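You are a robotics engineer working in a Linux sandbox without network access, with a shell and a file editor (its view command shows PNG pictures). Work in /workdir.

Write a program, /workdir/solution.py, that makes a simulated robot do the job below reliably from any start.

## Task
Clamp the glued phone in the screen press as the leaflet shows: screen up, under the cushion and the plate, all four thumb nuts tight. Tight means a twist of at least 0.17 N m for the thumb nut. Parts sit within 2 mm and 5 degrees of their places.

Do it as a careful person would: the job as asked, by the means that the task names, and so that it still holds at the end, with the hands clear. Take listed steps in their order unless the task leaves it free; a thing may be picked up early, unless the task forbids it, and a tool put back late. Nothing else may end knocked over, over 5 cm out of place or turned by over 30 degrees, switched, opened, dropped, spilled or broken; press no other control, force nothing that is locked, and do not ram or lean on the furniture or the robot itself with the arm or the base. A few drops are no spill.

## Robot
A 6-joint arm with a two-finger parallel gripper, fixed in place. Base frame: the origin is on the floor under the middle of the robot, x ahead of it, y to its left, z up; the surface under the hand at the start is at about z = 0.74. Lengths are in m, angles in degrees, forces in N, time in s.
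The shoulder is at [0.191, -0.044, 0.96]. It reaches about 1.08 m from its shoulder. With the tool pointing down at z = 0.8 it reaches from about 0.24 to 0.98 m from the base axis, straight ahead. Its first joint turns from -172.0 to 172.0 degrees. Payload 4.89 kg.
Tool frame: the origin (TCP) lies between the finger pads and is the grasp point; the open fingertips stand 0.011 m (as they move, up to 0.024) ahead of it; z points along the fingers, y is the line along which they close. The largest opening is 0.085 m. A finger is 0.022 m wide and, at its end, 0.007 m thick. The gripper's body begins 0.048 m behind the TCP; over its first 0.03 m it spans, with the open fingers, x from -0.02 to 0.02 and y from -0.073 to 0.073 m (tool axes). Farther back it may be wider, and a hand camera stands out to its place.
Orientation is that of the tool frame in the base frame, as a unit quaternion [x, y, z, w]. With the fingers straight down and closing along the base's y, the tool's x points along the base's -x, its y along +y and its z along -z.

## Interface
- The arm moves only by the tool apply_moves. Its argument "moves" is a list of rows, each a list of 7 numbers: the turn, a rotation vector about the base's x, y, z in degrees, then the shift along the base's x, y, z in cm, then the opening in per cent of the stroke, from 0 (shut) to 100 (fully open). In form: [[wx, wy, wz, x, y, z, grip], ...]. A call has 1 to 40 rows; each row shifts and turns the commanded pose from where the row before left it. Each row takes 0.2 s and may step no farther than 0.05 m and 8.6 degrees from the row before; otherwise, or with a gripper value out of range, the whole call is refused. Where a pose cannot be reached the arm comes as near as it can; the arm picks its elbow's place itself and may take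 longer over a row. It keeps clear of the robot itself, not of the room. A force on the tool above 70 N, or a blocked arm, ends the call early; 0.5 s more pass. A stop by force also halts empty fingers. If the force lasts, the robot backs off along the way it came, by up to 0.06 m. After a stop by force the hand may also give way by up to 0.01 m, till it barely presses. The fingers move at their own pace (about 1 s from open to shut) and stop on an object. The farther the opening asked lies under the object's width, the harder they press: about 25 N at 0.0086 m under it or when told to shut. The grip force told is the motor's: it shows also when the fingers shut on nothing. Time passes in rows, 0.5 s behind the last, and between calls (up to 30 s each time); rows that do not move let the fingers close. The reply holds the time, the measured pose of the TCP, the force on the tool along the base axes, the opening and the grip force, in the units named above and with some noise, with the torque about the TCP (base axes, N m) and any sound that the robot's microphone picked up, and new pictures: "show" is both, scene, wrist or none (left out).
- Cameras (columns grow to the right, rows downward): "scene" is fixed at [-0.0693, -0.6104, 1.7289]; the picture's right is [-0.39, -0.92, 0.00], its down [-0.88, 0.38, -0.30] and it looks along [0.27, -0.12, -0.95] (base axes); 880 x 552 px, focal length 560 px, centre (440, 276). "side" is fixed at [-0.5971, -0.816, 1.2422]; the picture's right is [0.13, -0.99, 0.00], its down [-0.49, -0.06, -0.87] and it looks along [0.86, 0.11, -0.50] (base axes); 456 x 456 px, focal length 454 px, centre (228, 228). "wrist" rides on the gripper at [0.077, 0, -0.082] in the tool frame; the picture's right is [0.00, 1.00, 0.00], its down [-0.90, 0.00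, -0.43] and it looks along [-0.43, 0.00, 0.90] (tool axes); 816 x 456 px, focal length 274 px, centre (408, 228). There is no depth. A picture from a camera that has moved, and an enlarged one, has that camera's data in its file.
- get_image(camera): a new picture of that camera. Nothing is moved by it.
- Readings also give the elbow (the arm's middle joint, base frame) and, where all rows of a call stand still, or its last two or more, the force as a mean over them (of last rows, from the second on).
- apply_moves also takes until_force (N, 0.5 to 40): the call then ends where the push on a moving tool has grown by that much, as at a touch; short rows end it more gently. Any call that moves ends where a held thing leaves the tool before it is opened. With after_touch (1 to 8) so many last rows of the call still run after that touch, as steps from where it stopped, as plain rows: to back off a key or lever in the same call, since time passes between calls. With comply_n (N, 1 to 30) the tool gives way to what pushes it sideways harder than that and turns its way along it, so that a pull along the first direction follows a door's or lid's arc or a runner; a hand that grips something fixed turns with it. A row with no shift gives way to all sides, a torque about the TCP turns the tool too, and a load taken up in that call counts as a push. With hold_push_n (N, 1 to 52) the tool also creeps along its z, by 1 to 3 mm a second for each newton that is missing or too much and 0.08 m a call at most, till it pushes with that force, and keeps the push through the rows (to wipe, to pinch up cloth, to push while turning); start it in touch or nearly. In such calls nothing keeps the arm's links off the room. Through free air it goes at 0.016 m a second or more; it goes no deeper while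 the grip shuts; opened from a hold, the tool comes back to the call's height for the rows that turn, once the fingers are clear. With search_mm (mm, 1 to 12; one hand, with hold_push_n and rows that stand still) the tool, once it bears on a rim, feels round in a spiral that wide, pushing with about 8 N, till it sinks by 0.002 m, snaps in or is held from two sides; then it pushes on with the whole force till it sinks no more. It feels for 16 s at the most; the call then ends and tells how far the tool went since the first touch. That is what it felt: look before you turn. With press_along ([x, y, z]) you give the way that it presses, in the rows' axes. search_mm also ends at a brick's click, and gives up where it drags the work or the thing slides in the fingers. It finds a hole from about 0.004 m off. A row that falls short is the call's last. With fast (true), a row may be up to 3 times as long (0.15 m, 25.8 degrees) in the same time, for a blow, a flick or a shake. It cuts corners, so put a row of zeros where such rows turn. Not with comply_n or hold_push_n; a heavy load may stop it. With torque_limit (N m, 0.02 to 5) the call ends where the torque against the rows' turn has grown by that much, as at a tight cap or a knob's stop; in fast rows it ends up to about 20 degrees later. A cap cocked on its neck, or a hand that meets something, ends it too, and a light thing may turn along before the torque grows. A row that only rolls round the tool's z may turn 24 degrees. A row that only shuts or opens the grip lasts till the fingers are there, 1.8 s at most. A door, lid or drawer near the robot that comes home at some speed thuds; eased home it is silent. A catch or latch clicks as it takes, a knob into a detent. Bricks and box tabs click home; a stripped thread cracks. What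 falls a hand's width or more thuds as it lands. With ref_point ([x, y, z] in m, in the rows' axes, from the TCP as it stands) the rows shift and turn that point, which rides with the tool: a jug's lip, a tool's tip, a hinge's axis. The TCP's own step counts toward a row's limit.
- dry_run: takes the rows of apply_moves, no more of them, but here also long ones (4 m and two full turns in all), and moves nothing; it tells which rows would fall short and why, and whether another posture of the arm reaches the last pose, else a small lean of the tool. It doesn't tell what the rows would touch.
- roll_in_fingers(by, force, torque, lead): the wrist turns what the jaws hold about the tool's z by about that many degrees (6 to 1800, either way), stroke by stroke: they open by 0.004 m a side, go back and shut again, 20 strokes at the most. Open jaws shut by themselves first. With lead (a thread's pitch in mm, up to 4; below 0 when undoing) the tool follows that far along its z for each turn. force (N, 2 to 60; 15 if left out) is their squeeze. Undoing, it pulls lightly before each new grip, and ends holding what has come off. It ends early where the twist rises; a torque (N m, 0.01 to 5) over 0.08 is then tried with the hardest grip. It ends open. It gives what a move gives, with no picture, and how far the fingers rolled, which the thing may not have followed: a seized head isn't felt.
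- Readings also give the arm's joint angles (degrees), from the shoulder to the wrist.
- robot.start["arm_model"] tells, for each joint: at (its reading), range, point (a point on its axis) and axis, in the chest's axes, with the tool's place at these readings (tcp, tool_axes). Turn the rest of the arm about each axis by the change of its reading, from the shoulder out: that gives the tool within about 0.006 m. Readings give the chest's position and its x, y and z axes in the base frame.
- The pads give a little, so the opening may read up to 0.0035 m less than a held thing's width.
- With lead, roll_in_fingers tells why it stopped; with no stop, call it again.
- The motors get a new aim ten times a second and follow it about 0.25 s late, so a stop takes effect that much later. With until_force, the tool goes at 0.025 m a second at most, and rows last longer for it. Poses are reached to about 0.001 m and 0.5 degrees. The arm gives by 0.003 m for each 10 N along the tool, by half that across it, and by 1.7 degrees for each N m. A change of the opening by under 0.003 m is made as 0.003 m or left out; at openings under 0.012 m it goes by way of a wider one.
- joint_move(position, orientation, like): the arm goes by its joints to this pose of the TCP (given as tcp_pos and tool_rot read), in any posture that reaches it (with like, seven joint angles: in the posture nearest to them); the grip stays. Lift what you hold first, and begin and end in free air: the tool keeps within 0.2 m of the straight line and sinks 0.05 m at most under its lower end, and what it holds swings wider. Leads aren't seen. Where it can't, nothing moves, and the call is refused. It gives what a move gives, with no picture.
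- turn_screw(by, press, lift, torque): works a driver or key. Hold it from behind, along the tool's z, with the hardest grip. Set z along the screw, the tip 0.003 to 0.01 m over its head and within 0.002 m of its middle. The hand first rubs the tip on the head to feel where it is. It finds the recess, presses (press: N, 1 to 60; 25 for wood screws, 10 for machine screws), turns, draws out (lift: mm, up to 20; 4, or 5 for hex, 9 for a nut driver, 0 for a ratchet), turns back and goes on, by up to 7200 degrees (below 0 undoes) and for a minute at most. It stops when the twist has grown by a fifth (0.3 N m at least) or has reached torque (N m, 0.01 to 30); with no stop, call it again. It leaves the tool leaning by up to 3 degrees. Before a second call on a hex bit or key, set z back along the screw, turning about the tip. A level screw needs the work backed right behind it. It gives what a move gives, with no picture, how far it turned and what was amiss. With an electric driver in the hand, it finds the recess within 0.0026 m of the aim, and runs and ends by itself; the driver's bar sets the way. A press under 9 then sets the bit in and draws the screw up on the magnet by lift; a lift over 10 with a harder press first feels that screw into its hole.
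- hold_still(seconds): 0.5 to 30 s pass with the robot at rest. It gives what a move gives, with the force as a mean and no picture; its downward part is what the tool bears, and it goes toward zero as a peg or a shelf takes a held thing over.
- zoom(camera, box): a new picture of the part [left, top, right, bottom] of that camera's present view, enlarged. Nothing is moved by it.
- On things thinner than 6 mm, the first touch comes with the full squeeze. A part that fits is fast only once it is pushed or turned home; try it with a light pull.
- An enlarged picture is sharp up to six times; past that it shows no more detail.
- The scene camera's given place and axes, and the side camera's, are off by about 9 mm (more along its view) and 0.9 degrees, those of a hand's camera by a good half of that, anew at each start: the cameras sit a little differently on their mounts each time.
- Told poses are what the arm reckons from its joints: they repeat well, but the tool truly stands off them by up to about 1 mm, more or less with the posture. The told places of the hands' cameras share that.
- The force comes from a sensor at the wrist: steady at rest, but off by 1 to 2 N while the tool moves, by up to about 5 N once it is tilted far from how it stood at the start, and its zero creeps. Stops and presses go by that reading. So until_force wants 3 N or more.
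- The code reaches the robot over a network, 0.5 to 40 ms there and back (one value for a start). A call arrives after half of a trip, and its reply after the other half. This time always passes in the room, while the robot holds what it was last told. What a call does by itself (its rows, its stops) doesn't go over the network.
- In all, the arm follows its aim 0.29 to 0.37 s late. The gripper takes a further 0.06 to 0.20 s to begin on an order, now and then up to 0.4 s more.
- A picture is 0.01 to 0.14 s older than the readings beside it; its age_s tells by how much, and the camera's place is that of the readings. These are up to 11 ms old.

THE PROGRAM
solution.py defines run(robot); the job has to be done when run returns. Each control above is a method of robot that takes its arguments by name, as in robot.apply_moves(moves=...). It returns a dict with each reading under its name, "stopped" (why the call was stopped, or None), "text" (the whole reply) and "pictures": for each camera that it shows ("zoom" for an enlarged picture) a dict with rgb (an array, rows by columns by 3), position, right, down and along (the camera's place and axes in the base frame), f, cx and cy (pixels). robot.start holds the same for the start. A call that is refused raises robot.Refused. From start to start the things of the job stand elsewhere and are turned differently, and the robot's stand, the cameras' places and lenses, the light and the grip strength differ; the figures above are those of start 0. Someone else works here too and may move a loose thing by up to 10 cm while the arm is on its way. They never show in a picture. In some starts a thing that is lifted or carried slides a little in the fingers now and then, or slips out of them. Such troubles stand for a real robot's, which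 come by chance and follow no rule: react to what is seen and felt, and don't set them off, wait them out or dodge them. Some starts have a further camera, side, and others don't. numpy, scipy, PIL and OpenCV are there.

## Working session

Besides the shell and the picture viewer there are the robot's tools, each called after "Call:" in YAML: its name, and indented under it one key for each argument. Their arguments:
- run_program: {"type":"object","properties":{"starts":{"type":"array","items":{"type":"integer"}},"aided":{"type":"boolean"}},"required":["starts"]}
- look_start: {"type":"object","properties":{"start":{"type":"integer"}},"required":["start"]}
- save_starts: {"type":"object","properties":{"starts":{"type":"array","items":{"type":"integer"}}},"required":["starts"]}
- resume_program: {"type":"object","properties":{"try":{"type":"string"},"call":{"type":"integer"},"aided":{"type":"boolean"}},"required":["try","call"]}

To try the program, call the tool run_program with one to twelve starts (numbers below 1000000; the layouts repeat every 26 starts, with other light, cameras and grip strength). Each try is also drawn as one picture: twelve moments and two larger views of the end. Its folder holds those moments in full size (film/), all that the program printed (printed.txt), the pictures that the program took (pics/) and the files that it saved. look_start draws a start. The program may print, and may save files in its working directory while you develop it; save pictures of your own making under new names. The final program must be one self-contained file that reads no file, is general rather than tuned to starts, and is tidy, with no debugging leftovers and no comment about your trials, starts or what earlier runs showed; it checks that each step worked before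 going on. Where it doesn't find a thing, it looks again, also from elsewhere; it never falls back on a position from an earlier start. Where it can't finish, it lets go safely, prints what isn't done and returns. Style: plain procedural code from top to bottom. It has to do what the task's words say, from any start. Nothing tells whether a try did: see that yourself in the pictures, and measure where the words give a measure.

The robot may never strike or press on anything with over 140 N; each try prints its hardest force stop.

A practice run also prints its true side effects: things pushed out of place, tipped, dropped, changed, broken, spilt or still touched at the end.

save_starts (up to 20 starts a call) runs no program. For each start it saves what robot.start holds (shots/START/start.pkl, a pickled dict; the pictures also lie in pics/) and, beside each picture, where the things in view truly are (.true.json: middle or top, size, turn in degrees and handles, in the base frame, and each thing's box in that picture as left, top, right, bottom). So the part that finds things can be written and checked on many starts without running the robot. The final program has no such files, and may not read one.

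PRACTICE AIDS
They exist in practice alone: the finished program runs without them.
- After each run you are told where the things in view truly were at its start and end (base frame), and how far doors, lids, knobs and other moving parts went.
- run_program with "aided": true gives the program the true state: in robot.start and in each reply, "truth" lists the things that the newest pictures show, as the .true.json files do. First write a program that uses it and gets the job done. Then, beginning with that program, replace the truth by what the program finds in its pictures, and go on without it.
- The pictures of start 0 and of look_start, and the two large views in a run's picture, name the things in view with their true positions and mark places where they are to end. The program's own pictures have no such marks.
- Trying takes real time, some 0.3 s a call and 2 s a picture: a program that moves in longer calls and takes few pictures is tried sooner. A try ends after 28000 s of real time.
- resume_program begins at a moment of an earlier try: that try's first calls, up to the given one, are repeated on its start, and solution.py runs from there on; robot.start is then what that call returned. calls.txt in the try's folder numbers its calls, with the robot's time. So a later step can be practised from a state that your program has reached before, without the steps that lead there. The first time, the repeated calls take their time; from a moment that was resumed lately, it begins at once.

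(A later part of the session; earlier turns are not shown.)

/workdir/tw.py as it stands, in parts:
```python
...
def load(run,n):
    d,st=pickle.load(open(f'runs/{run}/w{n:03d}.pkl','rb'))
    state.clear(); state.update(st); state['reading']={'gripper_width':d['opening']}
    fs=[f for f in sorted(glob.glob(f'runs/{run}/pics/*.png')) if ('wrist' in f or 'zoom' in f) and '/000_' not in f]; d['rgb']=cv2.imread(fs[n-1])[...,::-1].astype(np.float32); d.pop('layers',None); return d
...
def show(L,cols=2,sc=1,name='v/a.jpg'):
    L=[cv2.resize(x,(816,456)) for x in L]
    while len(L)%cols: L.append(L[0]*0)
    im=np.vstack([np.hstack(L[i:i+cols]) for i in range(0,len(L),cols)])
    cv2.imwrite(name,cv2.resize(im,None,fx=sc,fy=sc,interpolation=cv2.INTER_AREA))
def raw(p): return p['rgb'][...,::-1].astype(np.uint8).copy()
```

```bash
cd /workdir && cat src/p4.py
```

```text
# ------------------------------------------------------------------- handling

def footprint(kind, pose, margin):
    """Points 5 mm apart that cover the part and a margin round it."""
    x, y = np.meshgrid(*[np.arange(-half - margin, half + margin + 0.001, 0.005) for half in SIZE[kind][:2]])
    return pose[0] + np.stack([x.ravel(), y.ravel()], 1) @ pose[1][:, :2].T


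def others_at(points, kind, pose):
    """How much of these points things other than the part itself cover, in square centimetres."""
    outside = np.any(np.abs((points - pose[0]) @ pose[1][:, :2]) > np.array(SIZE[kind][:2]) + 0.007, 1)
    return 0.25 * np.sum(clutter_at(points) * outside)


def grip_pose(kind, pose, turn, lean=0.0, along=0.0):
    """The tool pose that holds a part, with the tool's x axis turned so far from the part's."""
    axes = pose[1] @ tool_axes(turn, lean)
    tip_height = GRIP_HEIGHT[kind] + 0.011 * np.sin(np.radians(lean))
    reach = finger_length(GRIP_WIDTH[kind]) - (0.011 - tip_height) / np.cos(np.radians(lean))
    return pose[0] + pose[1] @ [along, 0, 0.011] - reach * axes[:, 2], axes


def grips_for(kind, pose, lean=0):
    """The workable ways to grip a part, each as turn, lean and shift along it."""
    if kind == "nut":
        ways = [(turn, lean, 0.0) for turn in range(0, 360, 15)]
    else:
        ways = [(turn, 0.0, along) for turn in (0, 180) for along in (0.0, 0.012, -0.012)[:1 if kind == "plate" else 3]]
    return [way for way in ways if approachable(grip_pose(kind, pose, *way))]


def grip_cost(kind, pose, way):
    tool = grip_pose(kind, pose, *way)
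    x, y = np.meshgrid(np.arange(-0.015, 0.016, 0.005), GRIP_WIDTH[kind] / 2 + np.arange(0.005, 0.021, 0.005))
    fingers = np.vstack([tool[0] + np.outer(x, tool[1][:, 0]) + side * np.outer(y, tool[1][:, 1]) for side in (-1, 1)])
    return effort(tool) + 2 * others_at(fingers, kind, pose) + 60 * abs(way[2])


def pick(kind, pose, ways):
    """Takes hold of a part in the best of these ways and lifts it."""
    way = min(ways, key=lambda option: grip_cost(kind, pose, option))
    rise()
    state["opening"] = GRIP_WIDTH[kind] + (0.022 if kind == "plate" else 0.014)
    go(above(grip_pose(kind, pose, *way)))
    clear = UP * (SIZE[kind][2] - GRIP_HEIGHT[kind] + 0.012)
    for _ in range(3):
        go(shifted(grip_pose(kind, pose, *way), clear))
        seen, share = measure(wrist_picture(corners(kind, pose)), kind, pose, 0.004)
        if share < 0.5:
            raise Mishap(f"the {kind} is no longer where it was seen")
        moved = apart(seen[0], pose[0])
        pose = (seen[0], pose[1]) if kind == "nut" else seen
        if moved < 0.002:
            break
    tool = grip_pose(kind, pose, *way)
    if np.linalg.norm(tool[0] + clear - tool_pose()[0]) > 0.0015:
        go(shifted(tool, clear))
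    if feel_towards(tool, 0.002) and tool_pose()[0][2] > tool[0][2] + 0.002:
        raise Mishap(f"the fingers met something beside the {kind}")
    set_opening(0.0)
    if abs(state["reading"]["gripper_width"] - GRIP_WIDTH[kind]) > 0.004:
        raise Mishap(f"the fingers didn't close on the {kind}")
    state["seen"][kind] = [other for other in state["seen"][kind] if apart(other[0], pose[0]) > 0.022]
    position = compose(invert(tool_pose()), pose)[0]
    state["held"] = kind, (position * [1, 0, 1], turned([0, -way[1], 0]) @ tool_axes(0))
    rise()


def held_pose():
    return compose(tool_pose(), state["held"][1])


def carrying(pose):
    """The tool pose that puts the held part at a pose."""
    return compose(pose, invert(state["held"][1]))


def check_held(picture):
    """Measures how the part now sits in the fingers."""
    kind, grip = state["held"]
    guess, edges = compose(picture["tool"], grip), EDGES[kind].copy()
    if kind == "cushion":
        edges[:, 1] *= (picture["opening"] - 0.0006) / (2 * SIZE[kind][1])    # it is squashed
    pose, share = fit(picture, edges, guess, NUT_IN_HAND if kind == "nut" else IN_HAND, 0.004)
    if share < 0.6:
        tries = [fit(picture, edges, nudged(guess, np.array([x, 0, z, 0, tip, 0])), 2 * IN_HAND, 0.005)
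                 for x in (0, -0.007, 0.007) for z in (0, -0.004) for tip in (0, -0.2, 0.2)]
        pose, share = max(tries + [(pose, share)], key=lambda result: result[1])
    if share < 0.4:
        raise Mishap(f"the {kind} doesn't sit well in the fingers")
    state["held"] = kind, compose(invert(picture["tool"]), pose)


def let_go():
    kind, state["held"] = state["held"][0], None
    set_opening(GRIP_WIDTH[kind] + (0.02 if kind == "plate" else 0.012))


def put_down():
    """Sets the held part on a free place of the bench, well within reach."""
    kind, here = state["held"][0], held_pose()
    rise()
    places = [lying(here[0] + distance * direction(angle), yaw_of(here) + turn) for turn in (0, 40, -40)
              for distance in np.arange(0, 0.33, 0.04) for angle in range(0, 360, 20)]
    places.sort(key=lambda place: 0.25 * clutter_at(footprint(kind, place, 0.025)).sum() +
                10 * apart(place[0], here[0]) + 0.02 * abs(wrap(yaw_of(place) - yaw_of(here))))
    for place in places:
        if approachable(carrying(place)) and grips_for(kind, shifted(place, -0.03 * inward(place[0]))):
            break
    else:
        raise Mishap(f"there is no place to put the {kind} down")
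    tool = carrying(place)
    go(above(tool))
    if not feel_towards(shifted(tool, 0.008 * UP), 0.004):
        feel_towards(shifted(tool, -0.004 * UP), 0.001, 3.0)
    let_go()
    state["seen"][kind].insert(0, place)
    rise()


def best_slide(kind, pose, good):
    """The shortest and least cluttered shift that brings a part to a good pose, with some to spare."""
    options, points = [], footprint(kind, pose, 0.01)
    for angle in range(-90, 91, 15):
        way = direction(bearing(inward(pose[0])) + angle)
        length = next((length for length in np.arange(0.01, 0.26, 0.02) if good(shifted(pose, length * way))), None)
        if length is not None and good(shifted(pose, (length + 0.025) * way)):
            length += 0.025
            met = sum(others_at(points + gone * way, kind, pose) for gone in np.linspace(0, length, 6)[1:])
            options.append((met + 30 * length, length * way))
    if not options:
        raise Mishap(f"the {kind} can't be brought within reach")
    return min(options, key=lambda option: option[0])[1]


def drag_nearer(kind, pose):
    """Slides a flat part that is too far to grip: the shut fingers bear lightly on its top."""
    shift = best_slide(kind, pose, lambda place: grips_for(kind, place))
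    top = pose[0] + SIZE[kind][2] * UP
    for lean in range(10, 51, 5):
        tools = [(top - axes @ [-0.007, 0, finger_length(0.0)], axes)
                 for axes in (tool_axes(heading, lean) for heading in range(0, 360, 10))]
        tools = [tool for tool in tools if approachable(tool) and approachable(shifted(tool, shift))]
        if tools:
            break
    else:
        raise Mishap(f"the {kind} is out of reach")
    tool = min(tools, key=lambda option: effort(option) + 20 * arm_for(option)[2])
    seen, share = measure(look_from(above(tool), corners(kind, pose)), kind, pose, 0.008)
    if share < 0.5:
        raise Mishap(f"the {kind} is no longer where it was seen")
    tool = shifted(tool, (seen[0] - pose[0]) * [1, 1, 0])
    set_opening(0.0)
    go(shifted(tool, 0.012 * UP))
    if not feel_towards(shifted(tool, -0.006 * UP), 0.001):
        raise Mishap(f"the fingers didn't meet the {kind}")
    send(rows_through(route(shifted(tool_pose(), shift), 0.005)), hold_push_n=6, press_along=[0, 0, -1])
    state["seen"][kind] = [shifted(pose, shift)]
    rise()


def fetch(kind):
    """Finds a part, brings it nearer if it can't be gripped from straight above, and picks it up."""
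    for _ in range(5):
        pose = find(kind)
        if kind == "nut":
            pose = pose[0], np.eye(3)
        ways = grips_for(kind, pose)
        if ways:
            return pick(kind, pose, ways)
        if kind != "nut":
            drag_nearer(kind, pose)
            continue
        ways = next(filter(None, (grips_for(kind, pose, lean) for lean in range(10, 46, 5))), None)
        if not ways:
            break
        pick(kind, pose, ways)
        put_down()
    raise Mishap(f"the {kind} can't be brought within reach")


# ------------------------------------------------------------------ the press

def press_workable(base):
    """Whether the hand can turn all the way round over each stud."""
    return all(workable(with_roll(compose(base, (np.array([x, y, height]), np.eye(3)))[0], roll))
               for x, y in STUDS for height, roll in ((TRAVEL, -160), (0.07, -80), (0.07, 0), (0.07, 80), (0.07, 160)))


def ready_press():
    """Slides the press, by a stud or by the plate's handle, till all of its studs can be worked on."""
    for _ in range(5):
        base = state["base"]
        if press_workable(base):
            return
        shift = best_slide("base", base, press_workable)
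        if "plate" in state["done"]:
            tools = [grip_pose("plate", shifted(base, SEAT["plate"] * UP), turn) for turn in (0, 180)]
        else:
            stud = max((stud_place(index, 0.038 + finger_length(0.0)) for index in range(4)), key=lambda at: at @ shift)
            tools = [(stud, tool_axes(heading)) for heading in range(0, 360, 30)]
        tools = [tool for tool in tools if approachable(tool) and approachable(shifted(tool, shift))]
        if not tools:
            break
        tool = min(tools, key=effort)
        rise()
        state["opening"] = 0.036
        go(above(tool))
        if feel_towards(tool, 0.003):
            raise Mishap("the fingers met something on the press")
        set_opening(0.0)
        send(rows_through(route(shifted(tool, shift), 0.005)), until_force=35)
        set_opening(0.036)
        note_base(shifted(base, shift))
        look_at_press()
    raise Mishap("the press can't be brought within reach")


def seat_of(kind, turn=0):
    return lying(state["base"][0], yaw_of(state["base"]) + turn, SEAT[kind])


def lower_onto(seat, entry):
    """Lowers the held part into its seat. Where it catches, the hand pushes lightly, then feels for the way."""
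    tool = carrying(seat)
    go(above(tool))
    start = shifted(tool, (entry - height_of(seat) + 0.004) * UP)
    if feel_towards(start, 0.003):
        return False
    feel_towards(shifted(tool, -0.004 * UP), 0.001)
    for options in ({"hold_push_n": 9}, {"hold_push_n": 8, "search_mm": 4}):
        if tool_pose()[0][2] > tool[0][2] + 0.0015:
            send(STILL * 3, **options)
    return tool_pose()[0][2] < tool[0][2] + 0.002


def place(kind):
    """Puts the held part in the press. First a picture from beside the press shows both of them."""
    side = 0.16 if kind == "plate" else 0.12
    for _ in range(3):
        options = [(turn, shifted(above(tool), sign * side * tool[1][:, 1]))
                   for turn, tool in ((turn, carrying(seat_of(kind, turn))) for turn in (0, 180))
                   for sign in (-1, 1) if approachable(tool)]
        options = [option for option in options if workable(option[1])]
        if not options:
            raise Mishap(f"the {kind} can't be brought over the press")
        turn, view = min(options, key=lambda option: effort(option[1]) + apart(option[1][0], tool_pose()[0]))
        travel(view)
        picture = wrist_picture()
        check_held(picture)
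        picture["held"] = kind, compose(picture["tool"], state["held"][1])
        base, share = fit_around(picture, edges_of("base"), state["base"], ON_BENCH, 0.005)
        if share < 0.3:
            raise Mishap("the press has been moved")
        if apart(base[0], state["base"][0]) > 0.0025:
            note_base(base)
        if lower_onto(seat_of(kind, turn), STUD_TOP if kind == "plate" else 0.033):
            return let_go()
    raise Mishap(f"the {kind} doesn't go into the press")


def is_seated(kind):
    """Looks, from both sides if need be, whether the part lies in its place in the press."""
    for other_side in (False, True):
        state["done"].append(kind)
        try:
            picture = look_at_press(other_side)
        finally:
            state["done"].pop()
        seat = seat_of(kind)
        pose, share = fit(picture, SEATED[kind], seat, NEAR_SEAT, 0.004)
        if share > 0.5 and apart(pose[0], seat[0]) < 0.002 and abs(pose[0][2] - seat[0][2]) < 0.003 and \
                np.linalg.norm(rotation_between(pose[1], seat[1])) < 3:
            return True
    state["seen"][kind].insert(0, pose)
    return False


def put_in(kind):
    ready_press()
    fetch(kind)
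    place(kind)
    if not is_seated(kind):
        raise Mishap(f"the {kind} doesn't lie right in the press")
    state["done"].append(kind)


# ------------------------------------------------------------------- the nuts

def over_stud(index, height, roll):
    """The tool pose that grips a nut on this stud, with the nut's underside at this height."""
    grip_height = GRIP_HEIGHT["nut"] + finger_length(GRIP_WIDTH["nut"])
    return with_roll(at_height(state["studs"][index], height + grip_height), roll)


def thread_takes():
    """Turns the held nut on the stud's tip under a light push, then tries it with a light pull."""
    here, axis = tool_pose(), held_pose()[0]
    turns = [turned(-UP * angle) for angle in np.arange(8, 2 * ROLL_LIMIT + 1, 8)]
    send(rows_through([compose((axis - turn @ axis, turn), here) for turn in turns]), hold_push_n=4)
    send(STILL)
    here = tool_pose()
    feel_towards(shifted(here, 0.012 * UP), 0.001)
    return tool_pose()[0][2] < here[0][2] + 0.005


def start_nut(index):
    """Puts the held nut on a stud and turns it till the thread has taken."""
    for _ in range(3):
        hover = with_roll(stud_place(index, TRAVEL), -ROLL_LIMIT)
        travel(shifted(hover, -0.07 * hover[1][:, 0]))
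        check_held(wrist_picture(corners("nut", held_pose())))
        guess = lying(stud_place(index), 0.0)
        stud, share = fit_around(wrist_picture([stud_place(index, STUD_TOP)]), STUD, guess, ON_STUD, 0.0025)
        if share < 0.5:
            raise Mishap("the press has been moved")
        state["studs"][index] = stud[0]
        if lower_onto(lying(stud[0], yaw_of(hover), NUT_ON_TIP), STUD_TOP) and thread_takes():
            state["heights"][index] = NUT_ON_TIP - PITCH * 2 * ROLL_LIMIT / 360
            return let_go()
    raise Mishap("the nut doesn't go onto its stud")


def roll_rows(angle, step=23.5, lead=0.0):
    """Rows that only roll the tool about its own axis, and follow a thread down it."""
    count = int(abs(angle) / step) + 1
    axis = tool_pose()[1][:, 2]
    return [np.r_[axis, axis * lead / 360] * angle / count] * count


def run_down(index):
    """Spins the nut down its stud, stroke by stroke, till it is just short of the plate."""
    while state["heights"][index] > SEAT["nut"] + 0.0005:
        height = state["heights"][index]
        send(roll_rows(-ROLL_LIMIT - joints()[6]))
        go(over_stud(index, height, -ROLL_LIMIT))
        set_opening(GRIP_WIDTH["nut"] - 0.005)
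        if not holds("nut"):
            raise Mishap("the nut isn't between the fingers")
        start = joints()[6]
        angle = min(ROLL_LIMIT - start, 360 * (height - SEAT["nut"] - 0.0003) / PITCH)
        stopped = send(roll_rows(angle, lead=PITCH), torque_limit=0.1)
        state["heights"][index] = SEAT["nut"] if stopped else height - PITCH * (joints()[6] - start) / 360
        release_nut(index)


def reach_nut(index, roll):
    """Brings the open fingers round the nut on this stud. Tells whether there is one."""
    for again in (False, True):
        if again:
            look_at_press()
        rise()
        state["opening"] = GRIP_WIDTH["nut"] + 0.014
        go(with_roll(stud_place(index, TRAVEL), roll))
        guess = lying(stud_place(index), 0.0, state["heights"][index])
        nut, share = fit_around(wrist_picture(corners("nut", guess)), EDGES["nut"], guess, ON_STUD, 0.004)
        if share > 0.5:
            state["studs"][index] = nut[0]
            tool = over_stud(index, state["heights"][index], roll)
            go(shifted(tool, 0.02 * UP))
            if feel_towards(tool, 0.003):
                raise Mishap("the fingers met something beside a nut")
            return True
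    return False


def put_nut_on(index):
    if state["heights"][index] is not None and not reach_nut(index, -ROLL_LIMIT):
        state["heights"][index] = None
    if state["heights"][index] is None:
        look_at_press()
        ready_press()
        fetch("nut")
        start_nut(index)
    run_down(index)


def reach_flats(index, roll):
    """Like reach_nut, at about this roll, but with the pads facing flats of the nut's rim, where they hold best."""
    if not reach_nut(index, roll + (state["rolls"][index] - roll + FLAT / 2) % FLAT - FLAT / 2):
        raise Mishap("a nut isn't on its stud")


def release_nut(index):
    state["rolls"][index] = joints()[6]
    set_opening(GRIP_WIDTH["nut"] + 0.01)


def twist(index, torque, angle, step):
    """Turns a nut, by the angle at most, till the twist on it has risen to the torque.
    Gives how far the fingers rolled till then, or infinity if the twist stayed lower."""
    reach_flats(index, np.clip(joints()[6], FLAT / 2 - ROLL_LIMIT, ROLL_LIMIT - FLAT / 2 - angle))
    unloaded = state["reading"]["torque"][2]
    set_opening(0.0)
    if not holds("nut"):
        raise Mishap("the nut isn't between the fingers")
    start, growth = joints()[6], torque - (state["reading"]["torque"][2] - unloaded)
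    stopped = send(roll_rows(angle, step, PITCH), torque_limit=max(growth, 0.05))
    release_nut(index)
    return state["rolls"][index] - start if "torque" in (stopped or "") else np.inf


def snug(index):
    """Turns a nut till it bears on the plate."""
    if all(twist(index, SNUG, 2 * ROLL_LIMIT - FLAT, 12) == np.inf for _ in range(4)):
        raise Mishap("a nut turns without coming to bear")
    state["heights"][index] = SEAT["nut"]


def turn_further(index):
    """Turns a nut on by one flat while the fingertips press the plate down on both sides of it.
    That eases the nut, so it gets tighter than the pads' friction alone could make it."""
    corner = yaw_of(state["base"]) + bearing(np.sign(STUDS[index]))
    roll = arm_for((stud_place(index, TRAVEL), tool_axes(corner + FLAT / 2)))[1]
    reach_flats(index, (roll + 110) % 180 - 110)
    set_opening(GRIP_WIDTH["nut"] + 0.005)
    if not feel_towards(shifted(tool_pose(), -0.008 * UP), 0.001):
        raise Mishap("the fingertips didn't meet the plate")
    set_opening(0.0)
    send(STILL * 2 + roll_rows(FLAT, 5), hold_push_n=6)
    release_nut(index)


def tighten_nuts():
    """Goes round crosswise, as turning one nut eases the others. The last round measures the twist they hold."""
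    for index in range(4):
        attempt(snug, index)
    for index in [*range(4)] * 2:
        attempt(twist, index, TIGHT, 3 * FLAT, 6)
    giving = [*range(4)] * 2
    for _ in range(4):
        for index in giving:
            attempt(turn_further, index)
        turns = [attempt(twist, index, TIGHT, 2.3 * FLAT, 2) for index in range(4)]
        giving = [index for index in range(4) if turns[index] > 8]
        if not giving:
            break
    if max(turns) == np.inf:
        raise Mishap("the twist on a nut stays too low")


# -------------------------------------------------------------------- the job

def make_safe():
    """Puts down what the hand holds, or else opens it a little, and lifts it clear."""
    if state["held"]:
        try:
            put_down()
        except Mishap as trouble:
            print(f"Putting a part down failed: {trouble}.")
    if state["held"]:
        feel_towards(shifted(tool_pose(), -height_of(held_pose()) * UP), 0.002)
        let_go()
    set_opening(min(STROKE, state["reading"]["gripper_width"] + 0.01))
    rise()


def attempt(step, *arguments):
    """Does a step, and after a mishap does it anew from a fresh look at the press."""
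    for tries in range(6):
        try:
            if tries:
                make_safe()
                if step is not calibrate:
                    look_at_press()
            return step(*arguments)
        except (Mishap, state["robot"].Refused) as trouble:
            print(f"Mishap: {trouble}.")
    raise Mishap("it failed six times")


def begin(robot):
    start = robot.start
    chest = np.array(start["chest position"]), Rotation.from_matrix(np.array(start["chest axes"]).T).as_matrix()
    state.clear()
    state.update(robot=robot, reading=start, chest=chest, hub=chest[0] + chest[1] @ start["arm_model"]["point"][0],
                 bench=0.74, opening=STROKE, held=None, base=None, done=[], seen={}, boards=[],
                 studs=[None] * 4, heights=[None] * 4, rolls=[0.0] * 4,
                 clutter=np.ones((281, 281), np.float32), mount_error=np.zeros(6), scene_error=np.zeros(3))
    wrist = picture_from(start["pictures"]["wrist"])
    state["lens"] = {key: wrist[key] for key in ("size", "f", "centre")}
    state["mount"] = compose(invert(tool_pose()), wrist["pose"])


def survey():
    scene = scene_picture()
    state["middle"] = scene_middle(scene)
    survey_bench(scene)
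    scan_scene(scene, SIZE)
    swing_to(bearing(state["middle"] - state["hub"]) - 18)


def run(robot):
    begin(robot)
    left = ["phone", "cushion", "plate", "nuts put on", "nuts tightened"]
    try:
        survey()
        attempt(calibrate)
        for kind in ("phone", "cushion", "plate"):
            attempt(put_in, kind)
            left.pop(0)
        for index in range(4):
            attempt(put_nut_on, index)
        left.pop(0)
        tighten_nuts()
        left.pop(0)
    except (Mishap, robot.Refused) as trouble:
        print(f"Giving up: {trouble}.")
    try:
        make_safe()
        travel(drawn_in(at_height(tool_pose()[0], 0.2), 0.0))
    except (Mishap, robot.Refused) as trouble:
        print(f"The hand couldn't be lifted away: {trouble}.")
    print("Not done: " + ", ".join(left) + "." if left else "The phone is clamped and all four nuts are tight.")
```

```bash
cd /workdir && cat src/dev.py tw.py ed.py mk.sh mkres.py xlib.py; ls runs | tail -30; nproc; free -g
```

```text
# ---- dev instrumentation
import functools, pickle, time as _time
_log = open('log.txt', 'w'); _depth = [0]; _n = [0]
def log(*a): print(f"{state.get('reading', {}).get('time_s', 0):7.1f}", '  ' * _depth[0], *a, file=_log, flush=True)
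def _f(x):
    if isinstance(x, tuple) and len(x) == 2 and isinstance(x[1], np.ndarray) and x[1].shape == (3, 3):
        t = min(tilt_of(x), 180 - tilt_of(x))
        return f"({x[0][0]:.4f},{x[0][1]:.4f},{x[0][2]:.4f} y{yaw_of(x):.1f} t{t:.1f})"
    if isinstance(x, (tuple, list)): return '[' + ' '.join(map(_f, x[:6])) + ']'
    if isinstance(x, dict): return 'pic' + str(x.get('n', ''))
    if isinstance(x, np.ndarray): return str(np.round(x, 4).tolist()) if x.size < 10 else f'<{len(x)}>'
    if isinstance(x, (float, np.floating)): return f'{x:.4g}'
    return getattr(x, '__name__', str(x))
def _trace(name, enter=True):
    fn = globals()[name]
    @functools.wraps(fn)
    def w(*a, **k):
        if enter: log(name, *map(_f, a))
        _depth[0] += 1
        try: r = fn(*a, **k)
        except Exception as e:
            log('!!', name, repr(e)[:200]); raise
        finally: _depth[0] -= 1
        if not enter: log(name, *map(_f, a), '->', _f(r))
        elif r is not None: log('<-', _f(r))
        return r
    globals()[name] = w
_fit, _send, _go, _wp, _sm, _ch = fit, send, go, wrist_picture, solve_mount, check_held
def wrist_picture(points=None):
    p = _wp(points); _n[0] += 1; p['n'] = _n[0]
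    cv2.imwrite(f'w{_n[0]:03d}.jpg', p['rgb'][..., ::-1].astype(np.uint8), [cv2.IMWRITE_JPEG_QUALITY, 97])
    pickle.dump(({k: v for k, v in p.items() if k != 'rgb'}, {k: v for k, v in state.items() if k not in ('robot', 'reading', 'clutter')}), open(f'w{_n[0]:03d}.pkl', 'wb'))
    return p
def fit(picture, edges, guess, slack, reach):
    pose, share = _fit(picture, edges, guess, slack, reach)
    d = compose(invert(guess), pose)
    log(f"fit w{picture.get('n')} e{len(edges)} s{slack[2]:g} share {share:.2f} d", np.round(d[0] * 1e3, 1), np.round(Rotation.from_matrix(d[1]).as_rotvec(degrees=True), 1), _f(pose))
    return pose, share
def send(rows, **o):
    r = _send(rows, **o); q = state['reading']
    if o or r: log('send', len(rows), o, _f(tool_pose()), 'F', q['contact_force'], 'w', q['gripper_width'], (r or '')[:70])
    return r
def go(end):
    t = state['reading']['time_s']; c = state.get('calls', 0); _go(end); h = tool_pose()
    log('go', _f(end), 'miss', np.round((h[0] - end[0]) * 1e3, 1), round(float(np.linalg.norm(rotation_between(h[1], end[1]))), 2), f"{state['reading']['time_s'] - t:.1f}s j7 {joints()[6]:.0f} cl {clearance(end):.3f}")
def solve_mount(v):
    _sm(v); log('mount', np.round(state['mount_error'] * 1e3, 2), 'bench', round(state['bench'], 5), _f(state['base']))
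def check_held(p):
    _ch(p); log('held', _f(state['held'][1]), 'w', state['reading']['gripper_width'])
for _name in 'survey calibrate swing_to find pick put_down drag_nearer ready_press place is_seated put_in start_nut run_down reach_nut put_nut_on twist snug turn_further make_safe look_at_press lower_onto thread_takes'.split(): _trace(_name)
for _name in 'sightings best_slide spot'.split(): _trace(_name, False)
_run = run
def run(robot):
    t = _time.time(); _run(robot); print(f"sim {state['reading']['time_s']:.0f}s real {_time.time() - t:.0f}s pics {_n[0]}")
import pickle,json,sys,time,glob
exec(''.join(open(f'src/p{i}.py').read() for i in (1,2,3,4)))
def load(run,n):
    d,st=pickle.load(open(f'runs/{run}/w{n:03d}.pkl','rb'))
    state.clear(); state.update(st); state['reading']={'gripper_width':d['opening']}
    fs=[f for f in sorted(glob.glob(f'runs/{run}/pics/*.png')) if ('wrist' in f or 'zoom' in f) and '/000_' not in f]; d['rgb']=cv2.imread(fs[n-1])[...,::-1].astype(np.float32); d.pop('layers',None); return d
def overlay(pic,edges,pose,reach=.001,im=None):
    if im is None: im=pic['rgb'][...,::-1].astype(np.uint8).copy()
    sm,px,ac,fo,_=mark_edges(pic,edges,pose,reach)
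    ex=project(pic,pose[0]+sm@pose[1].T)[0]
    for e,p,f in zip(ex,px,fo):
        cv2.circle(im,tuple(((e-.5)*16).astype(int)),20,(0,255,0) if f else (0,0,255),-1,cv2.LINE_AA,4)
    return im
def show(L,cols=2,sc=1,name='v/a.jpg'):
    L=[cv2.resize(x,(816,456)) for x in L]
    while len(L)%cols: L.append(L[0]*0)
    im=np.vstack([np.hstack(L[i:i+cols]) for i in range(0,len(L),cols)])
    cv2.imwrite(name,cv2.resize(im,None,fx=sc,fy=sc,interpolation=cv2.INTER_AREA))
def raw(p): return p['rgb'][...,::-1].astype(np.uint8).copy()
def sub(f,a,b,n=1):
    s=open(f).read(); assert s.count(a)>=1,(f,a)
    if n==1: assert s.count(a)==1,(f,a,s.count(a))
    open(f,'w').write(s.replace(a,b))
def swap(f,name,new):
    import re
    s=open(f).read(); m=re.search(r'^def '+name+r'\(.*?(?=^\S|\Z)',s,re.S|re.M) if False else None
    i=s.index('def '+name+'('); assert i==0 or s[i-1]=='\n'
    j=s.find('\n\n\n',i); j=len(s.rstrip('\n')) if j<0 else j
    open(f,'w').write(s[:i]+new.strip('\n')+s[j:])
P1,P2,P3,P4=[f'src/p{i}.py' for i in (1,2,3,4)]
#!/bin/sh
cd /workdir
cat src/p1.py src/p2.py src/p3.py src/p4.py > solution.py
[ "$1" = dev ] && cat src/dev.py >> solution.py
[ -n "$2" ] && cat "$2" >> solution.py
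python3 -m py_compile solution.py && wc -l solution.py
# usage: mkres.py RUN WN body.py  -> builds solution.py that restores the state of picture WN and runs body(robot)
import sys,pickle,base64,subprocess
run,n,body=sys.argv[1],int(sys.argv[2]),sys.argv[3]
d,st=pickle.load(open(f'runs/{run}/w{n:03d}.pkl','rb'))
b=base64.b64encode(pickle.dumps(st)).decode()
open('ov.py','w').write(f'''
import base64
def restore(robot):
    state.clear(); state.update(pickle.loads(base64.b64decode("{b}")))
    state.setdefault("rolls", [0.0] * 4); state.update(robot=robot, reading=robot.start, clutter=np.zeros((281, 281), np.float32))
    state["opening"] = robot.start["gripper_width"]
'''+open(body).read()+'''
def run(robot):
    restore(robot); body(robot)
''')
subprocess.run(['./mk.sh','dev','ov.py'])
def yaws(tag=''):
    t = state['robot'].get_image(camera='wrist').get('truth')
    items = t if isinstance(t, list) else t.get('things', t)
    out = ['   .'] * 4; extra = ''
    for it in items:
        if 'nut' in it['name']:
            for i in range(4):
                if state['studs'][i] is not None and apart(it['centre'], state['studs'][i]) < .02: out[i] = f"{it['yaw']:4.0f}"
        if 'base' in it['name']: extra += f" base {it['centre'][:2]} {it['yaw']}"
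    log('YAW', tag, *out, extra)
def rd(tag=''):
    q = state['reading']
    log(f"{tag} j7 {joints()[6]:.1f} p {q['tcp_pos']} T {q['torque']} F {q['contact_force']} mF {q.get('mean force')} w {q['gripper_width']} g {q['gripper_force']}")
def sample(n, tag=''):
    A = []
    for k in range(n):
        send(STILL[:1] * 2); q = state['reading']; A.append(q['torque'] + q['contact_force'])
    A = np.array(A); log(tag, 'mean', np.round(A.mean(0), 2), 'sd', np.round(A.std(0), 2), 'g', q['gripper_force'], 'w', q['gripper_width'])
def spin(angle, step, **o):
    n = max(1, int(round(abs(angle) / step))); ax = tool_pose()[1][:, 2]
    return send([np.r_[angle / n * ax, 0, 0, 0]] * n, **o)
def regrip(i, roll=None):
    set_opening(0.031)
    if roll is not None: send(roll_rows(roll - joints()[6]))
    set_opening(0.0)
def nut_truth(i):
    t = state['robot'].get_image(camera='wrist').get('truth')
    items = t if isinstance(t, list) else t.get('things', t)
    ys = [None] * 4
    for it in items:
        if 'nut' in it['name']:
            for k in range(4):
                if apart(it['centre'], state['studs'][k]) < .02: ys[k] = it['yaw']
    return ys
def at_nut(i, tips, roll):
    set_opening(0.036); send(roll_rows(roll - joints()[6]))
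    go(over_stud(i, SEAT['nut'] + tips - 0.0035, roll))
010_start0
010_start1
010_start10
010_start11
010_start12
010_start15
010_start18
010_start2
010_start21
010_start24
010_start4
010_start8
011_start4
012_start4
013_start4
014_start4
015_start4
016_start4
017_start13
017_start14
017_start16
017_start17
017_start19
017_start20
017_start22
017_start23
017_start3
017_start5
017_start7
017_start9
2
               total        used        free      shared  buff/cache   available
Mem:               3           0           3           0           0           3
Swap:              0           0           0
```

```bash
cd /workdir && grep -v "^ *[0-9.]* *fit" runs/017_start5/log.txt | grep -n -i -E "mishap|slip|fetch|start_nut|thread|put_down|lower_onto|check_held|pick|find|spot|measure" | tail -120
```

```text
9:   17.7    find base
12:   20.7      spot pic1 base (0.6459,-0.5019,0.7400 y155.0 t0.0) -> (0.6438,-0.4862,0.7471 y156.2 t0.9)
26:   50.5    find phone
29:   54.2      spot pic6 phone (0.5509,-0.7349,0.7400 y100.0 t0.0) -> (0.5588,-0.7191,0.7397 y102.6 t0.0)
31:   54.2    pick phone (0.5588,-0.7191,0.7397 y102.6 t0.0) [[0 0 0] [0 0 0.012] [0 0 -0.012] [180 0 0] [180 0 0.012] [180 0 -0.012]]
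38:   68.5      lower_onto (0.6472,-0.4888,0.7565 y156.3 t0.0) 0.033
51:   82.7    find cushion
54:   84.7      spot pic10 cushion (0.6949,-0.6749,0.7400 y0.0 t0.0) -> (0.6989,-0.6578,0.7397 y0.2 t0.0)
62:  101.1    find cushion
65:  105.9      spot pic12 cushion (0.6838,-0.6263,0.7397 y0.2 t0.0) -> (0.6875,-0.6360,0.7397 y175.7 t0.0)
67:  105.9    pick cushion (0.6875,-0.6360,0.7397 y175.7 t0.0) [[0 0 0] [0 0 0.012] [0 0 -0.012] [180 0 0] [180 0 0.012] [180 0 -0.012]]
74:  117.8      lower_onto (0.6474,-0.4889,0.7665 y156.2 t0.0) 0.033
86:  130.2    find plate
92:  133.9      spot pic16 plate (0.5569,0.0781,0.7400 y165.0 t0.0) -> None
98:  145.1      spot pic17 plate (0.6619,-0.4619,0.7400 y155.0 t0.0) -> None
104:  155.9      spot pic18 plate (0.6559,-0.0539,0.7400 y30.0 t0.0) -> None
110:  167.6      spot pic19 plate (0.5629,-0.7829,0.7400 y10.0 t0.0) -> None
116:  176.1      spot pic20 plate (0.6919,0.1021,0.7400 y90.0 t0.0) -> None
119:  186.1      spot pic21 plate (0.5689,-0.2819,0.7400 y0.0 t0.0) -> (0.5600,-0.2775,0.7397 y15.5 t0.0)
121:  186.1    pick plate (0.5600,-0.2775,0.7397 y15.5 t0.0) [[0 0 0] [180 0 0]]
128:  198.9      lower_onto (0.6472,-0.4887,0.7755 y156.2 t0.0) 0.053
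143:  213.5    find nut
146:  216.0      spot pic26 nut (0.6004,-0.1784,0.7400 y0.0 t0.0) -> (0.6056,-0.1676,0.7397 y1.6 t0.0)
148:  216.0    pick nut (0.6056,-0.1676,0.7397 y0.0 t0.0) [[0 0 0] [15 0 0] [30 0 0] [45 0 0] [60 0 0] [75 0 0]]
152:  225.7    start_nut 0
155:  229.6      lower_onto (0.5638,-0.5001,0.7892 y-75.7 t0.0) 0.053
162:  243.7      thread_takes
182:  315.7    find nut
185:  318.5      spot pic31 nut (0.6544,-0.1514,0.7400 y0.0 t0.0) -> (0.6599,-0.1404,0.7397 y2.4 t0.0)
187:  318.5    pick nut (0.6599,-0.1404,0.7397 y0.0 t0.0) [[0 0 0] [15 0 0] [30 0 0] [45 0 0] [60 0 0] [75 0 0]]
191:  327.6    start_nut 1
192:  329.4      !! start_nut Mishap('the nut slipped out of the fingers')
193:  329.4    !! put_nut_on Mishap('the nut slipped out of the fingers')
203:  334.9    find nut
206:  337.4      spot pic35 nut (0.6673,-0.1853,0.7397 y49.0 t0.0) -> (0.6647,-0.1710,0.7397 y-2.9 t0.0)
208:  337.4    pick nut (0.6647,-0.1710,0.7397 y0.0 t0.0) [[0 0 0] [15 0 0] [30 0 0] [45 0 0] [60 0 0] [75 0 0]]
212:  347.0    start_nut 1
215:  357.6      lower_onto (0.7310,-0.4779,0.7892 y-64.8 t0.0) 0.053
220:  363.6      thread_takes
240:  431.9    find nut
243:  434.2      spot pic40 nut (0.8224,-0.3014,0.7400 y0.0 t0.0) -> (0.8259,-0.2883,0.7397 y2.6 t0.0)
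245:  434.2    pick nut (0.8259,-0.2883,0.7397 y0.0 t0.0) [[0 0 0] [15 0 0] [30 0 0] [45 0 0] [60 0 0] [75 0 0]]
249:  443.1    start_nut 2
250:  449.8      !! start_nut Mishap('the nut slipped out of the fingers')
251:  449.8    !! put_nut_on Mishap('the nut slipped out of the fingers')
261:  455.4    find nut
266:  457.4      spot pic44 nut (0.6179,-0.3417,0.7397 y-119.1 t0.0) -> (0.4705,-0.4979,0.7585 y10.0 t8.1)
268:  457.4    pick nut (0.4705,-0.4979,0.7585 y0.0 t0.0) [[0 0 0] [15 0 0] [30 0 0] [45 0 0] [60 0 0] [75 0 0]]
273:  470.3    start_nut 2
276:  476.9      lower_onto (0.5991,-0.4195,0.7892 y-69.2 t0.0) 0.053
281:  482.8      thread_takes
301:  554.0    find nut
307:  556.0      spot pic50 nut (0.4705,-0.4979,0.7585 y10.0 t8.1) -> None
312:  560.0      spot pic51 nut (0.6784,-0.3614,0.7397 y0.0 t0.0) -> (0.6858,-0.3631,0.7396 y11.8 t12.5)
314:  560.0    pick nut (0.6858,-0.3631,0.7396 y0.0 t0.0) [[0 0 0] [15 0 0] [30 0 0] [45 0 0] [60 0 0] [75 0 0]]
318:  570.0    start_nut 3
321:  581.0      lower_onto (0.6956,-0.5580,0.7892 y-70.4 t0.0) 0.053
326:  588.3      thread_takes
332:  612.1      lower_onto (0.6955,-0.5579,0.7892 y-70.4 t0.0) 0.053
337:  619.2      thread_takes
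343:  644.2      lower_onto (0.6956,-0.5579,0.7892 y-70.4 t0.0) 0.053
348:  650.6      thread_takes
352:  663.4      !! start_nut Mishap("the nut doesn't go onto its stud")
353:  663.4    !! put_nut_on Mishap("the nut doesn't go onto its stud")
355:  663.4    put_down
367:  680.6    find nut
371:  683.2      spot pic61 nut (0.5734,-0.6615,0.7397 y-30.7 t0.0) -> (0.5830,-0.6693,0.7433 y-10.8 t12.9)
373:  683.2    pick nut (0.5830,-0.6693,0.7433 y0.0 t0.0) [[0 0 0] [15 0 0] [30 0 0] [45 0 0] [60 0 0] [75 0 0]]
376:  686.8      !! pick Mishap('the nut is no longer where it was seen')
377:  686.8    !! put_nut_on Mishap('the nut is no longer where it was seen')
387:  692.4    find nut
390:  694.7      spot pic65 nut (0.5830,-0.6693,0.7433 y-10.8 t12.9) -> (0.5829,-0.6698,0.7433 y-10.6 t12.9)
392:  694.7    pick nut (0.5829,-0.6698,0.7433 y0.0 t0.0) [[0 0 0] [15 0 0] [30 0 0] [45 0 0] [60 0 0] [75 0 0]]
395:  697.7      !! pick Mishap('the nut is no longer where it was seen')
396:  697.7    !! put_nut_on Mishap('the nut is no longer where it was seen')
406:  703.5    find nut
409:  705.6      spot pic69 nut (0.5829,-0.6698,0.7433 y-10.6 t12.9) -> (0.5829,-0.6697,0.7433 y-9.9 t12.9)
411:  705.6    pick nut (0.5829,-0.6697,0.7433 y0.0 t0.0) [[0 0 0] [15 0 0] [30 0 0] [45 0 0] [60 0 0] [75 0 0]]
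414:  708.7      !! pick Mishap('the nut is no longer where it was seen')
415:  708.7    !! put_nut_on Mishap('the nut is no longer where it was seen')
425:  714.4    find nut
428:  716.9      spot pic73 nut (0.5829,-0.6697,0.7433 y-9.9 t12.9) -> (0.5831,-0.6699,0.7433 y-9.5 t12.9)
430:  716.9    pick nut (0.5831,-0.6699,0.7433 y0.0 t0.0) [[0 0 0] [15 0 0] [30 0 0] [45 0 0] [60 0 0] [75 0 0]]
433:  720.5      !! pick Mishap('the nut is no longer where it was seen')
434:  720.5    !! put_nut_on Mishap('the nut is no longer where it was seen')
444:  726.2    find nut
447:  728.4      spot pic77 nut (0.5831,-0.6699,0.7433 y-9.5 t12.9) -> (0.5830,-0.6699,0.7433 y-10.2 t12.9)
449:  728.4    pick nut (0.5830,-0.6699,0.7433 y0.0 t0.0) [[0 0 0] [15 0 0] [30 0 0] [45 0 0] [60 0 0] [75 0 0]]
452:  731.4      !! pick Mishap('the nut is no longer where it was seen')
453:  731.4    !! put_nut_on Mishap('the nut is no longer where it was seen')
```

```bash
cd /workdir && grep -v "^ *[0-9.]* *fit" runs/017_start5/log.txt | sed -n '249,376p' | cut -c1-220; python3 - <<'E'
exec(open('tw.py').read())
L=[raw(load('017_start5',n)) for n in (44,45,51,52,53,61,62,63)]
show(L,2,0.9)
E
```

```text
  443.1    start_nut 2
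  449.8      !! start_nut Mishap('the nut slipped out of the fingers')
  449.8    !! put_nut_on Mishap('the nut slipped out of the fingers')
  449.8  make_safe
  450.9  look_at_press
  454.1    go (0.6473,-0.4882,0.8447 y156.3 t0.0) miss [-0.2  0.4 -0.5] 0.29 3.2s j7 -26 cl 0.190
  454.1  <- pic42
  454.1  put_nut_on 2
  454.1    look_at_press
  455.4      go (0.6471,-0.4882,0.8447 y156.2 t0.0) miss [ 0.8 -0.1  0.7] 0.18 1.3s j7 -26 cl 0.190
  455.4    <- pic43
  455.4    ready_press
  455.4    find nut
  457.4      go (0.6179,-0.3417,0.8447 y150.9 t0.0) miss [-0.4  0.3 -0.5] 0.16 2.0s j7 -14 cl 0.215
  457.4        sightings pic44 nut [0.6179, -0.3417, 0.7397] 0.14 0 -> [[0.8014 (0.6774,-0.3582,0.7397 y0.0 t0.0)]]
  457.4        sightings pic44 nut [0.6179, -0.3417, 0.7397] 0.14 0.017 -> [[0.8277 (0.6654,-0.3542,0.7567 y0.0 t0.0)]]
  457.4        sightings pic44 nut [0.6179, -0.3417, 0.7397] 0.14 0.03 -> [[0.7437 (0.6554,-0.3502,0.7697 y0.0 t0.0)] [0.5886 (0.4794,-0.4802,0.7697 y0.0 t0.0)]]
  457.4      spot pic44 nut (0.6179,-0.3417,0.7397 y-119.1 t0.0) -> (0.4705,-0.4979,0.7585 y10.0 t8.1)
  457.4    <- (0.4705,-0.4979,0.7585 y10.0 t8.1)
  457.4    pick nut (0.4705,-0.4979,0.7585 y0.0 t0.0) [[0 0 0] [15 0 0] [30 0 0] [45 0 0] [60 0 0] [75 0 0]]
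  461.3      go (0.4705,-0.4979,0.8447 y75.0 t0.0) miss [ 0.4 -0.1 -0.5] 0.28 3.9s j7 43 cl 0.152
  462.5      go (0.4705,-0.4979,0.8096 y75.0 t0.0) miss [-0.5  0.8 -0. ] 0.23 1.2s j7 43 cl 0.163
  464.1      go (0.4631,-0.5214,0.7921 y75.0 t0.0) miss [ 0.1 -0.5  0.2] 0.23 1.6s j7 41 cl 0.169
  467.2      send 12 {'until_force': 4.0} (0.4635,-0.5217,0.7681 y75.0 t0.3) F [1.0, -0.5, 0.3] w 0.0393 
  470.3    start_nut 2
  476.9      go (0.5740,-0.3532,0.8447 y-69.2 t0.0) miss [ 1.4 -0.6 -0.4] 0.42 6.6s j7 -158 cl 0.191
  476.9      held (0.0001,-0.0003,0.0282 y-0.0 t0.0) w 0.0245
  476.9      lower_onto (0.5991,-0.4195,0.7892 y-69.2 t0.0) 0.053
  478.7        go (0.5988,-0.4195,0.8447 y-69.2 t0.0) miss [-0.   0.2  0.2] 0.25 1.8s j7 -160 cl 0.204
  480.7        send 7 {'until_force': 4.0} (0.5989,-0.4195,0.8241 y-69.2 t0.3) F [-0.1, 0.7, -0.4] w 0.0245 
  482.8        send 11 {'until_force': 4.0} (0.5994,-0.4198,0.8183 y-69.2 t0.1) F [-0.2, -0.3, -0.2] w 0.0245 stopped in row 8: the force on the tool changed by as much as was aske
  482.8      <- True
  482.8      thread_takes
  491.4        send 40 {'hold_push_n': 4} (0.5994,-0.4196,0.8171 y-29.1 t0.1) F [0.4, -0.2, 2.8] w 0.0245 
  494.0        send 13 {'until_force': 4.0} (0.5994,-0.4196,0.8171 y-29.2 t0.1) F [0.2, -0.2, -0.7] w 0.0245 stopped in row 6: the force on the tool changed by as much as was aske
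  494.0      <- True
  495.2    run_down 2
  499.8      go (0.5991,-0.4195,0.8159 y-69.2 t0.0) miss [-0.1 -0.1  0.5] 0.35 1.2s j7 -160 cl 0.190
  504.9      send 14 {'torque_limit': 0.1} (0.5990,-0.4192,0.8153 y-29.5 t0.6) F [0.7, 0.3, 1.4] w 0.0248 
  510.5      go (0.5991,-0.4195,0.8150 y-69.2 t0.0) miss [-0.1  0.2 -0.1] 0.27 1.2s j7 -160 cl 0.189
  515.1      send 14 {'torque_limit': 0.1} (0.5995,-0.4196,0.8139 y-29.4 t0.4) F [1.0, -0.1, -0.1] w 0.0248 
  520.9      go (0.5991,-0.4195,0.8141 y-69.2 t0.0) miss [-0.6  0.4 -0.3] 0.29 1.2s j7 -160 cl 0.189
  527.2      send 14 {'torque_limit': 0.1} (0.5989,-0.4192,0.8129 y-29.0 t0.3) F [0.4, 0.4, -0.2] w 0.0245 
  532.9      go (0.5991,-0.4195,0.8132 y-69.2 t0.0) miss [-0.3  0.1 -0.4] 0.12 1.2s j7 -160 cl 0.188
  538.7      send 14 {'torque_limit': 0.1} (0.5991,-0.4193,0.8121 y-29.1 t0.0) F [0.1, 0.7, -0.6] w 0.0248 
  544.5      go (0.5991,-0.4195,0.8123 y-69.2 t0.0) miss [-0.1  0.3 -0.5] 0.23 1.2s j7 -160 cl 0.188
  550.7      send 14 {'torque_limit': 0.1} (0.5988,-0.4191,0.8105 y-29.2 t0.3) F [0.6, -0.5, -1.3] w 0.0248 
  551.7  put_nut_on 3
  551.7    look_at_press
  554.0      go (0.6473,-0.4883,0.8447 y-23.8 t0.0) miss [-0.1 -0.5 -0.2] 0.18 1.4s j7 154 cl 0.171
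  554.0    <- pic49
  554.0    ready_press
  554.0    find nut
  556.0      go (0.4705,-0.4979,0.8447 y-50.0 t0.0) miss [0.  0.1 0.1] 0.38 2.0s j7 167 cl 0.152
  556.0        sightings pic50 nut [0.4705, -0.4979, 0.7585] 0.14 0 -> [[0.5583 (0.6200,-0.3744,0.7397 y0.0 t0.0)] [0.4425 (0.5800,-0.4804,0.7397 y0.0 t0.0)]]
  556.0        sightings pic50 nut [0.4705, -0.4979, 0.7585] 0.14 0.017 -> [[0.6415 (0.6100,-0.3924,0.7567 y0.0 t0.0)] [0.5285 (0.5720,-0.4864,0.7567 y0.0 t0.0)]]
  556.0        sightings pic50 nut [0.4705, -0.4979, 0.7585] 0.14 0.03 -> [[0.7108 (0.6080,-0.4004,0.7697 y0.0 t0.0)] [0.5706 (0.5680,-0.4924,0.7697 y0.0 t0.0)]]
  556.0        sightings pic50 nut [0.4705, -0.4979, 0.7585] 0.14 0.044 -> [[0.8061 (0.6000,-0.4164,0.7837 y0.0 t0.0)] [0.6015 (0.5640,-0.4984,0.7837 y0.0 t0.0)]]
  556.0      spot pic50 nut (0.4705,-0.4979,0.7585 y10.0 t8.1) -> None
  556.0      sightings pic nut [0.6359, -0.4279, 0.74] 0.5 -> [[0.9208 (0.6784,-0.3614,0.7397 y0.0 t0.0)] [0.7098 (0.7354,-0.4844,0.7397 y0.0 t0.0)] [0.5507 (0.5974,-0.4214,0.7397 y0.0 t0.0)]]
  560.0      go (0.6784,-0.3614,0.8447 y-30.0 t0.0) miss [-0.4  0.3 -0.3] 0.41 4.0s j7 169 cl 0.141
  560.0        sightings pic51 nut [0.6784, -0.3614, 0.7397] 0.14 0 -> [[0.9799 (0.6839,-0.3619,0.7397 y0.0 t0.0)]]
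  560.0        sightings pic51 nut [0.6784, -0.3614, 0.7397] 0.14 0.017 -> [[0.9214 (0.6899,-0.3659,0.7567 y0.0 t0.0)]]
  560.0      spot pic51 nut (0.6784,-0.3614,0.7397 y0.0 t0.0) -> (0.6858,-0.3631,0.7396 y11.8 t12.5)
  560.0    <- (0.6858,-0.3631,0.7396 y11.8 t12.5)
  560.0    pick nut (0.6858,-0.3631,0.7396 y0.0 t0.0) [[0 0 0] [15 0 0] [30 0 0] [45 0 0] [60 0 0] [75 0 0]]
  562.0      go (0.6858,-0.3631,0.8447 y-30.0 t0.0) miss [ 0.4 -0.7  0.7] 0.37 2.0s j7 169 cl 0.134
  563.4      go (0.6858,-0.3631,0.7907 y-30.0 t0.0) miss [-0.3 -0.3 -0.6] 0.25 1.4s j7 169 cl 0.107
  566.8      send 12 {'until_force': 4.0} (0.6866,-0.3632,0.7676 y-29.9 t0.2) F [0.8, -0.5, 0.3] w 0.0393 
  570.0    start_nut 3
  581.0      go (0.6723,-0.4920,0.8447 y-70.4 t0.0) miss [ 0.1 -0.1  1. ] 0.08 11.0s j7 -158 cl 0.144
  581.0      held (-0.0081,-0.0003,0.0379 y0.0 t14.0) w 0.0248
  581.0      lower_onto (0.6956,-0.5580,0.7892 y-70.4 t0.0) 0.053
  583.8        go (0.7012,-0.5740,0.8447 y-70.4 t14.0) miss [-0.  -0.2 -0.5] 0.39 2.8s j7 -162 cl 0.121
  585.3        send 5 {'until_force': 4.0} (0.7015,-0.5739,0.8317 y-70.3 t14.0) F [1.0, -0.6, -0.3] w 0.0248 
  588.3        send 12 {'until_force': 4.0} (0.7015,-0.5740,0.8192 y-70.3 t14.0) F [0.1, 0.8, -0.7] w 0.0248 
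  588.3      <- True
  588.3      thread_takes
  596.9        send 40 {'hold_push_n': 4} (0.7109,-0.5635,0.8183 y-26.0 t13.7) F [3.4, -0.6, 4.8] w 0.0248 
  601.3        send 13 {'until_force': 4.0} (0.7091,-0.5632,0.8278 y-26.0 t13.7) F [0.5, 0.3, -0.6] w 0.0248 
  601.3      <- False
  612.1      go (0.6723,-0.4920,0.8447 y-70.4 t0.0) miss [-1.2  0.2  0.5] 0.41 10.0s j7 -158 cl 0.144
  612.1      held (-0.0101,-0.0004,0.0399 y-0.0 t10.1) w 0.0248
  612.1      lower_onto (0.6955,-0.5579,0.7892 y-70.4 t0.0) 0.053
  614.5        go (0.7011,-0.5739,0.8447 y-70.5 t10.1) miss [ 0.1 -0.1 -0.7] 0.34 2.4s j7 -162 cl 0.122
  615.9        send 4 {'until_force': 4.0} (0.7010,-0.5742,0.8345 y-70.4 t9.8) F [0.0, -0.2, -0.2] w 0.0248 
  619.2        send 12 {'until_force': 4.0} (0.7011,-0.5742,0.8218 y-70.5 t10.3) F [0.5, 0.0, 0.0] w 0.0248 
  619.2      <- True
  619.2      thread_takes
  627.8        send 40 {'hold_push_n': 4} (0.7110,-0.5645,0.8183 y-30.7 t10.1) F [3.4, 1.3, 3.2] w 0.0248 
  632.0        send 13 {'until_force': 4.0} (0.7100,-0.5657,0.8285 y-30.7 t10.1) F [-0.6, -0.4, -0.4] w 0.0248 
  632.0      <- False
  644.2      go (0.6723,-0.4920,0.8447 y-70.4 t0.0) miss [ 0.2  0.4 -0.1] 0.32 11.2s j7 -158 cl 0.144
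  644.2      held (-0.0066,-0.0004,0.0366 y-0.0 t9.9) w 0.0248
  644.2      lower_onto (0.6956,-0.5579,0.7892 y-70.4 t0.0) 0.053
  646.0        go (0.6998,-0.5701,0.8447 y-70.5 t9.9) miss [-0.3 -0.  -0.2] 0.5 1.8s j7 -162 cl 0.123
  647.6        send 5 {'until_force': 4.0} (0.7000,-0.5705,0.8317 y-70.4 t10.0) F [0.2, -0.2, -0.3] w 0.0248 
  650.6        send 12 {'until_force': 4.0} (0.7003,-0.5707,0.8193 y-70.9 t9.6) F [0.2, 0.1, -0.5] w 0.0248 
  650.6      <- True
  650.6      thread_takes
  659.2        send 40 {'hold_push_n': 4} (0.7077,-0.5647,0.8193 y-30.7 t9.8) F [1.7, -0.3, 4.5] w 0.0248 
  663.4        send 13 {'until_force': 4.0} (0.7068,-0.5654,0.8293 y-30.7 t9.8) F [0.2, 0.0, -1.4] w 0.0248 
  663.4      <- False
  663.4      !! start_nut Mishap("the nut doesn't go onto its stud")
  663.4    !! put_nut_on Mishap("the nut doesn't go onto its stud")
  663.4  make_safe
  663.4    put_down
  666.7      go (0.5844,-0.6681,0.8447 y-30.8 t9.9) miss [ 0.4  0.6 -0.2] 0.19 2.3s j7 152 cl 0.224
  670.5      send 16 {'until_force': 4.0} (0.5844,-0.6674,0.7827 y-30.3 t9.9) F [-0.3, -0.7, 0.0] w 0.0248 
  673.7      send 13 {'until_force': 3.0} (0.5848,-0.6687,0.7712 y-30.8 t9.9) F [0.2, -0.8, -0.4] w 0.0248 
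  677.3  look_at_press
  679.3    go (0.6473,-0.4884,0.8447 y-23.6 t0.0) miss [-0.3  0.5  0.2] 0.49 2.0s j7 154 cl 0.171
  679.3  <- pic59
  679.3  put_nut_on 3
  679.3    look_at_press
  680.6      go (0.6470,-0.4884,0.8447 y-23.6 t0.0) miss [-0.6 -0.7  0.2] 0.15 1.3s j7 154 cl 0.171
  680.6    <- pic60
  680.6    ready_press
  680.6    find nut
  683.2      go (0.5734,-0.6615,0.8447 y-30.7 t0.0) miss [ 0.2  0.6 -0.3] 0.5 2.6s j7 149 cl 0.247
  683.2        sightings pic61 nut [0.5734, -0.6615, 0.7397] 0.14 0 -> [[0.9875 (0.5809,-0.6680,0.7397 y0.0 t0.0)]]
  683.2        sightings pic61 nut [0.5734, -0.6615, 0.7397] 0.14 0.017 -> [[0.89 (0.5869,-0.6720,0.7567 y0.0 t0.0)]]
  683.2      spot pic61 nut (0.5734,-0.6615,0.7397 y-30.7 t0.0) -> (0.5830,-0.6693,0.7433 y-10.8 t12.9)
  683.2    <- (0.5830,-0.6693,0.7433 y-10.8 t12.9)
  683.2    pick nut (0.5830,-0.6693,0.7433 y0.0 t0.0) [[0 0 0] [15 0 0] [30 0 0] [45 0 0] [60 0 0] [75 0 0]]
  685.2      go (0.5830,-0.6693,0.8447 y-30.0 t0.0) miss [ 0.  -0.1  0.3] 0.35 2.0s j7 149 cl 0.241
  686.8      go (0.5830,-0.6693,0.7944 y-30.0 t0.0) miss [ 0.1 -0.   0.4] 0.23 1.6s j7 149 cl 0.216
  686.8      !! pick Mishap('the nut is no longer where it was seen')
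```

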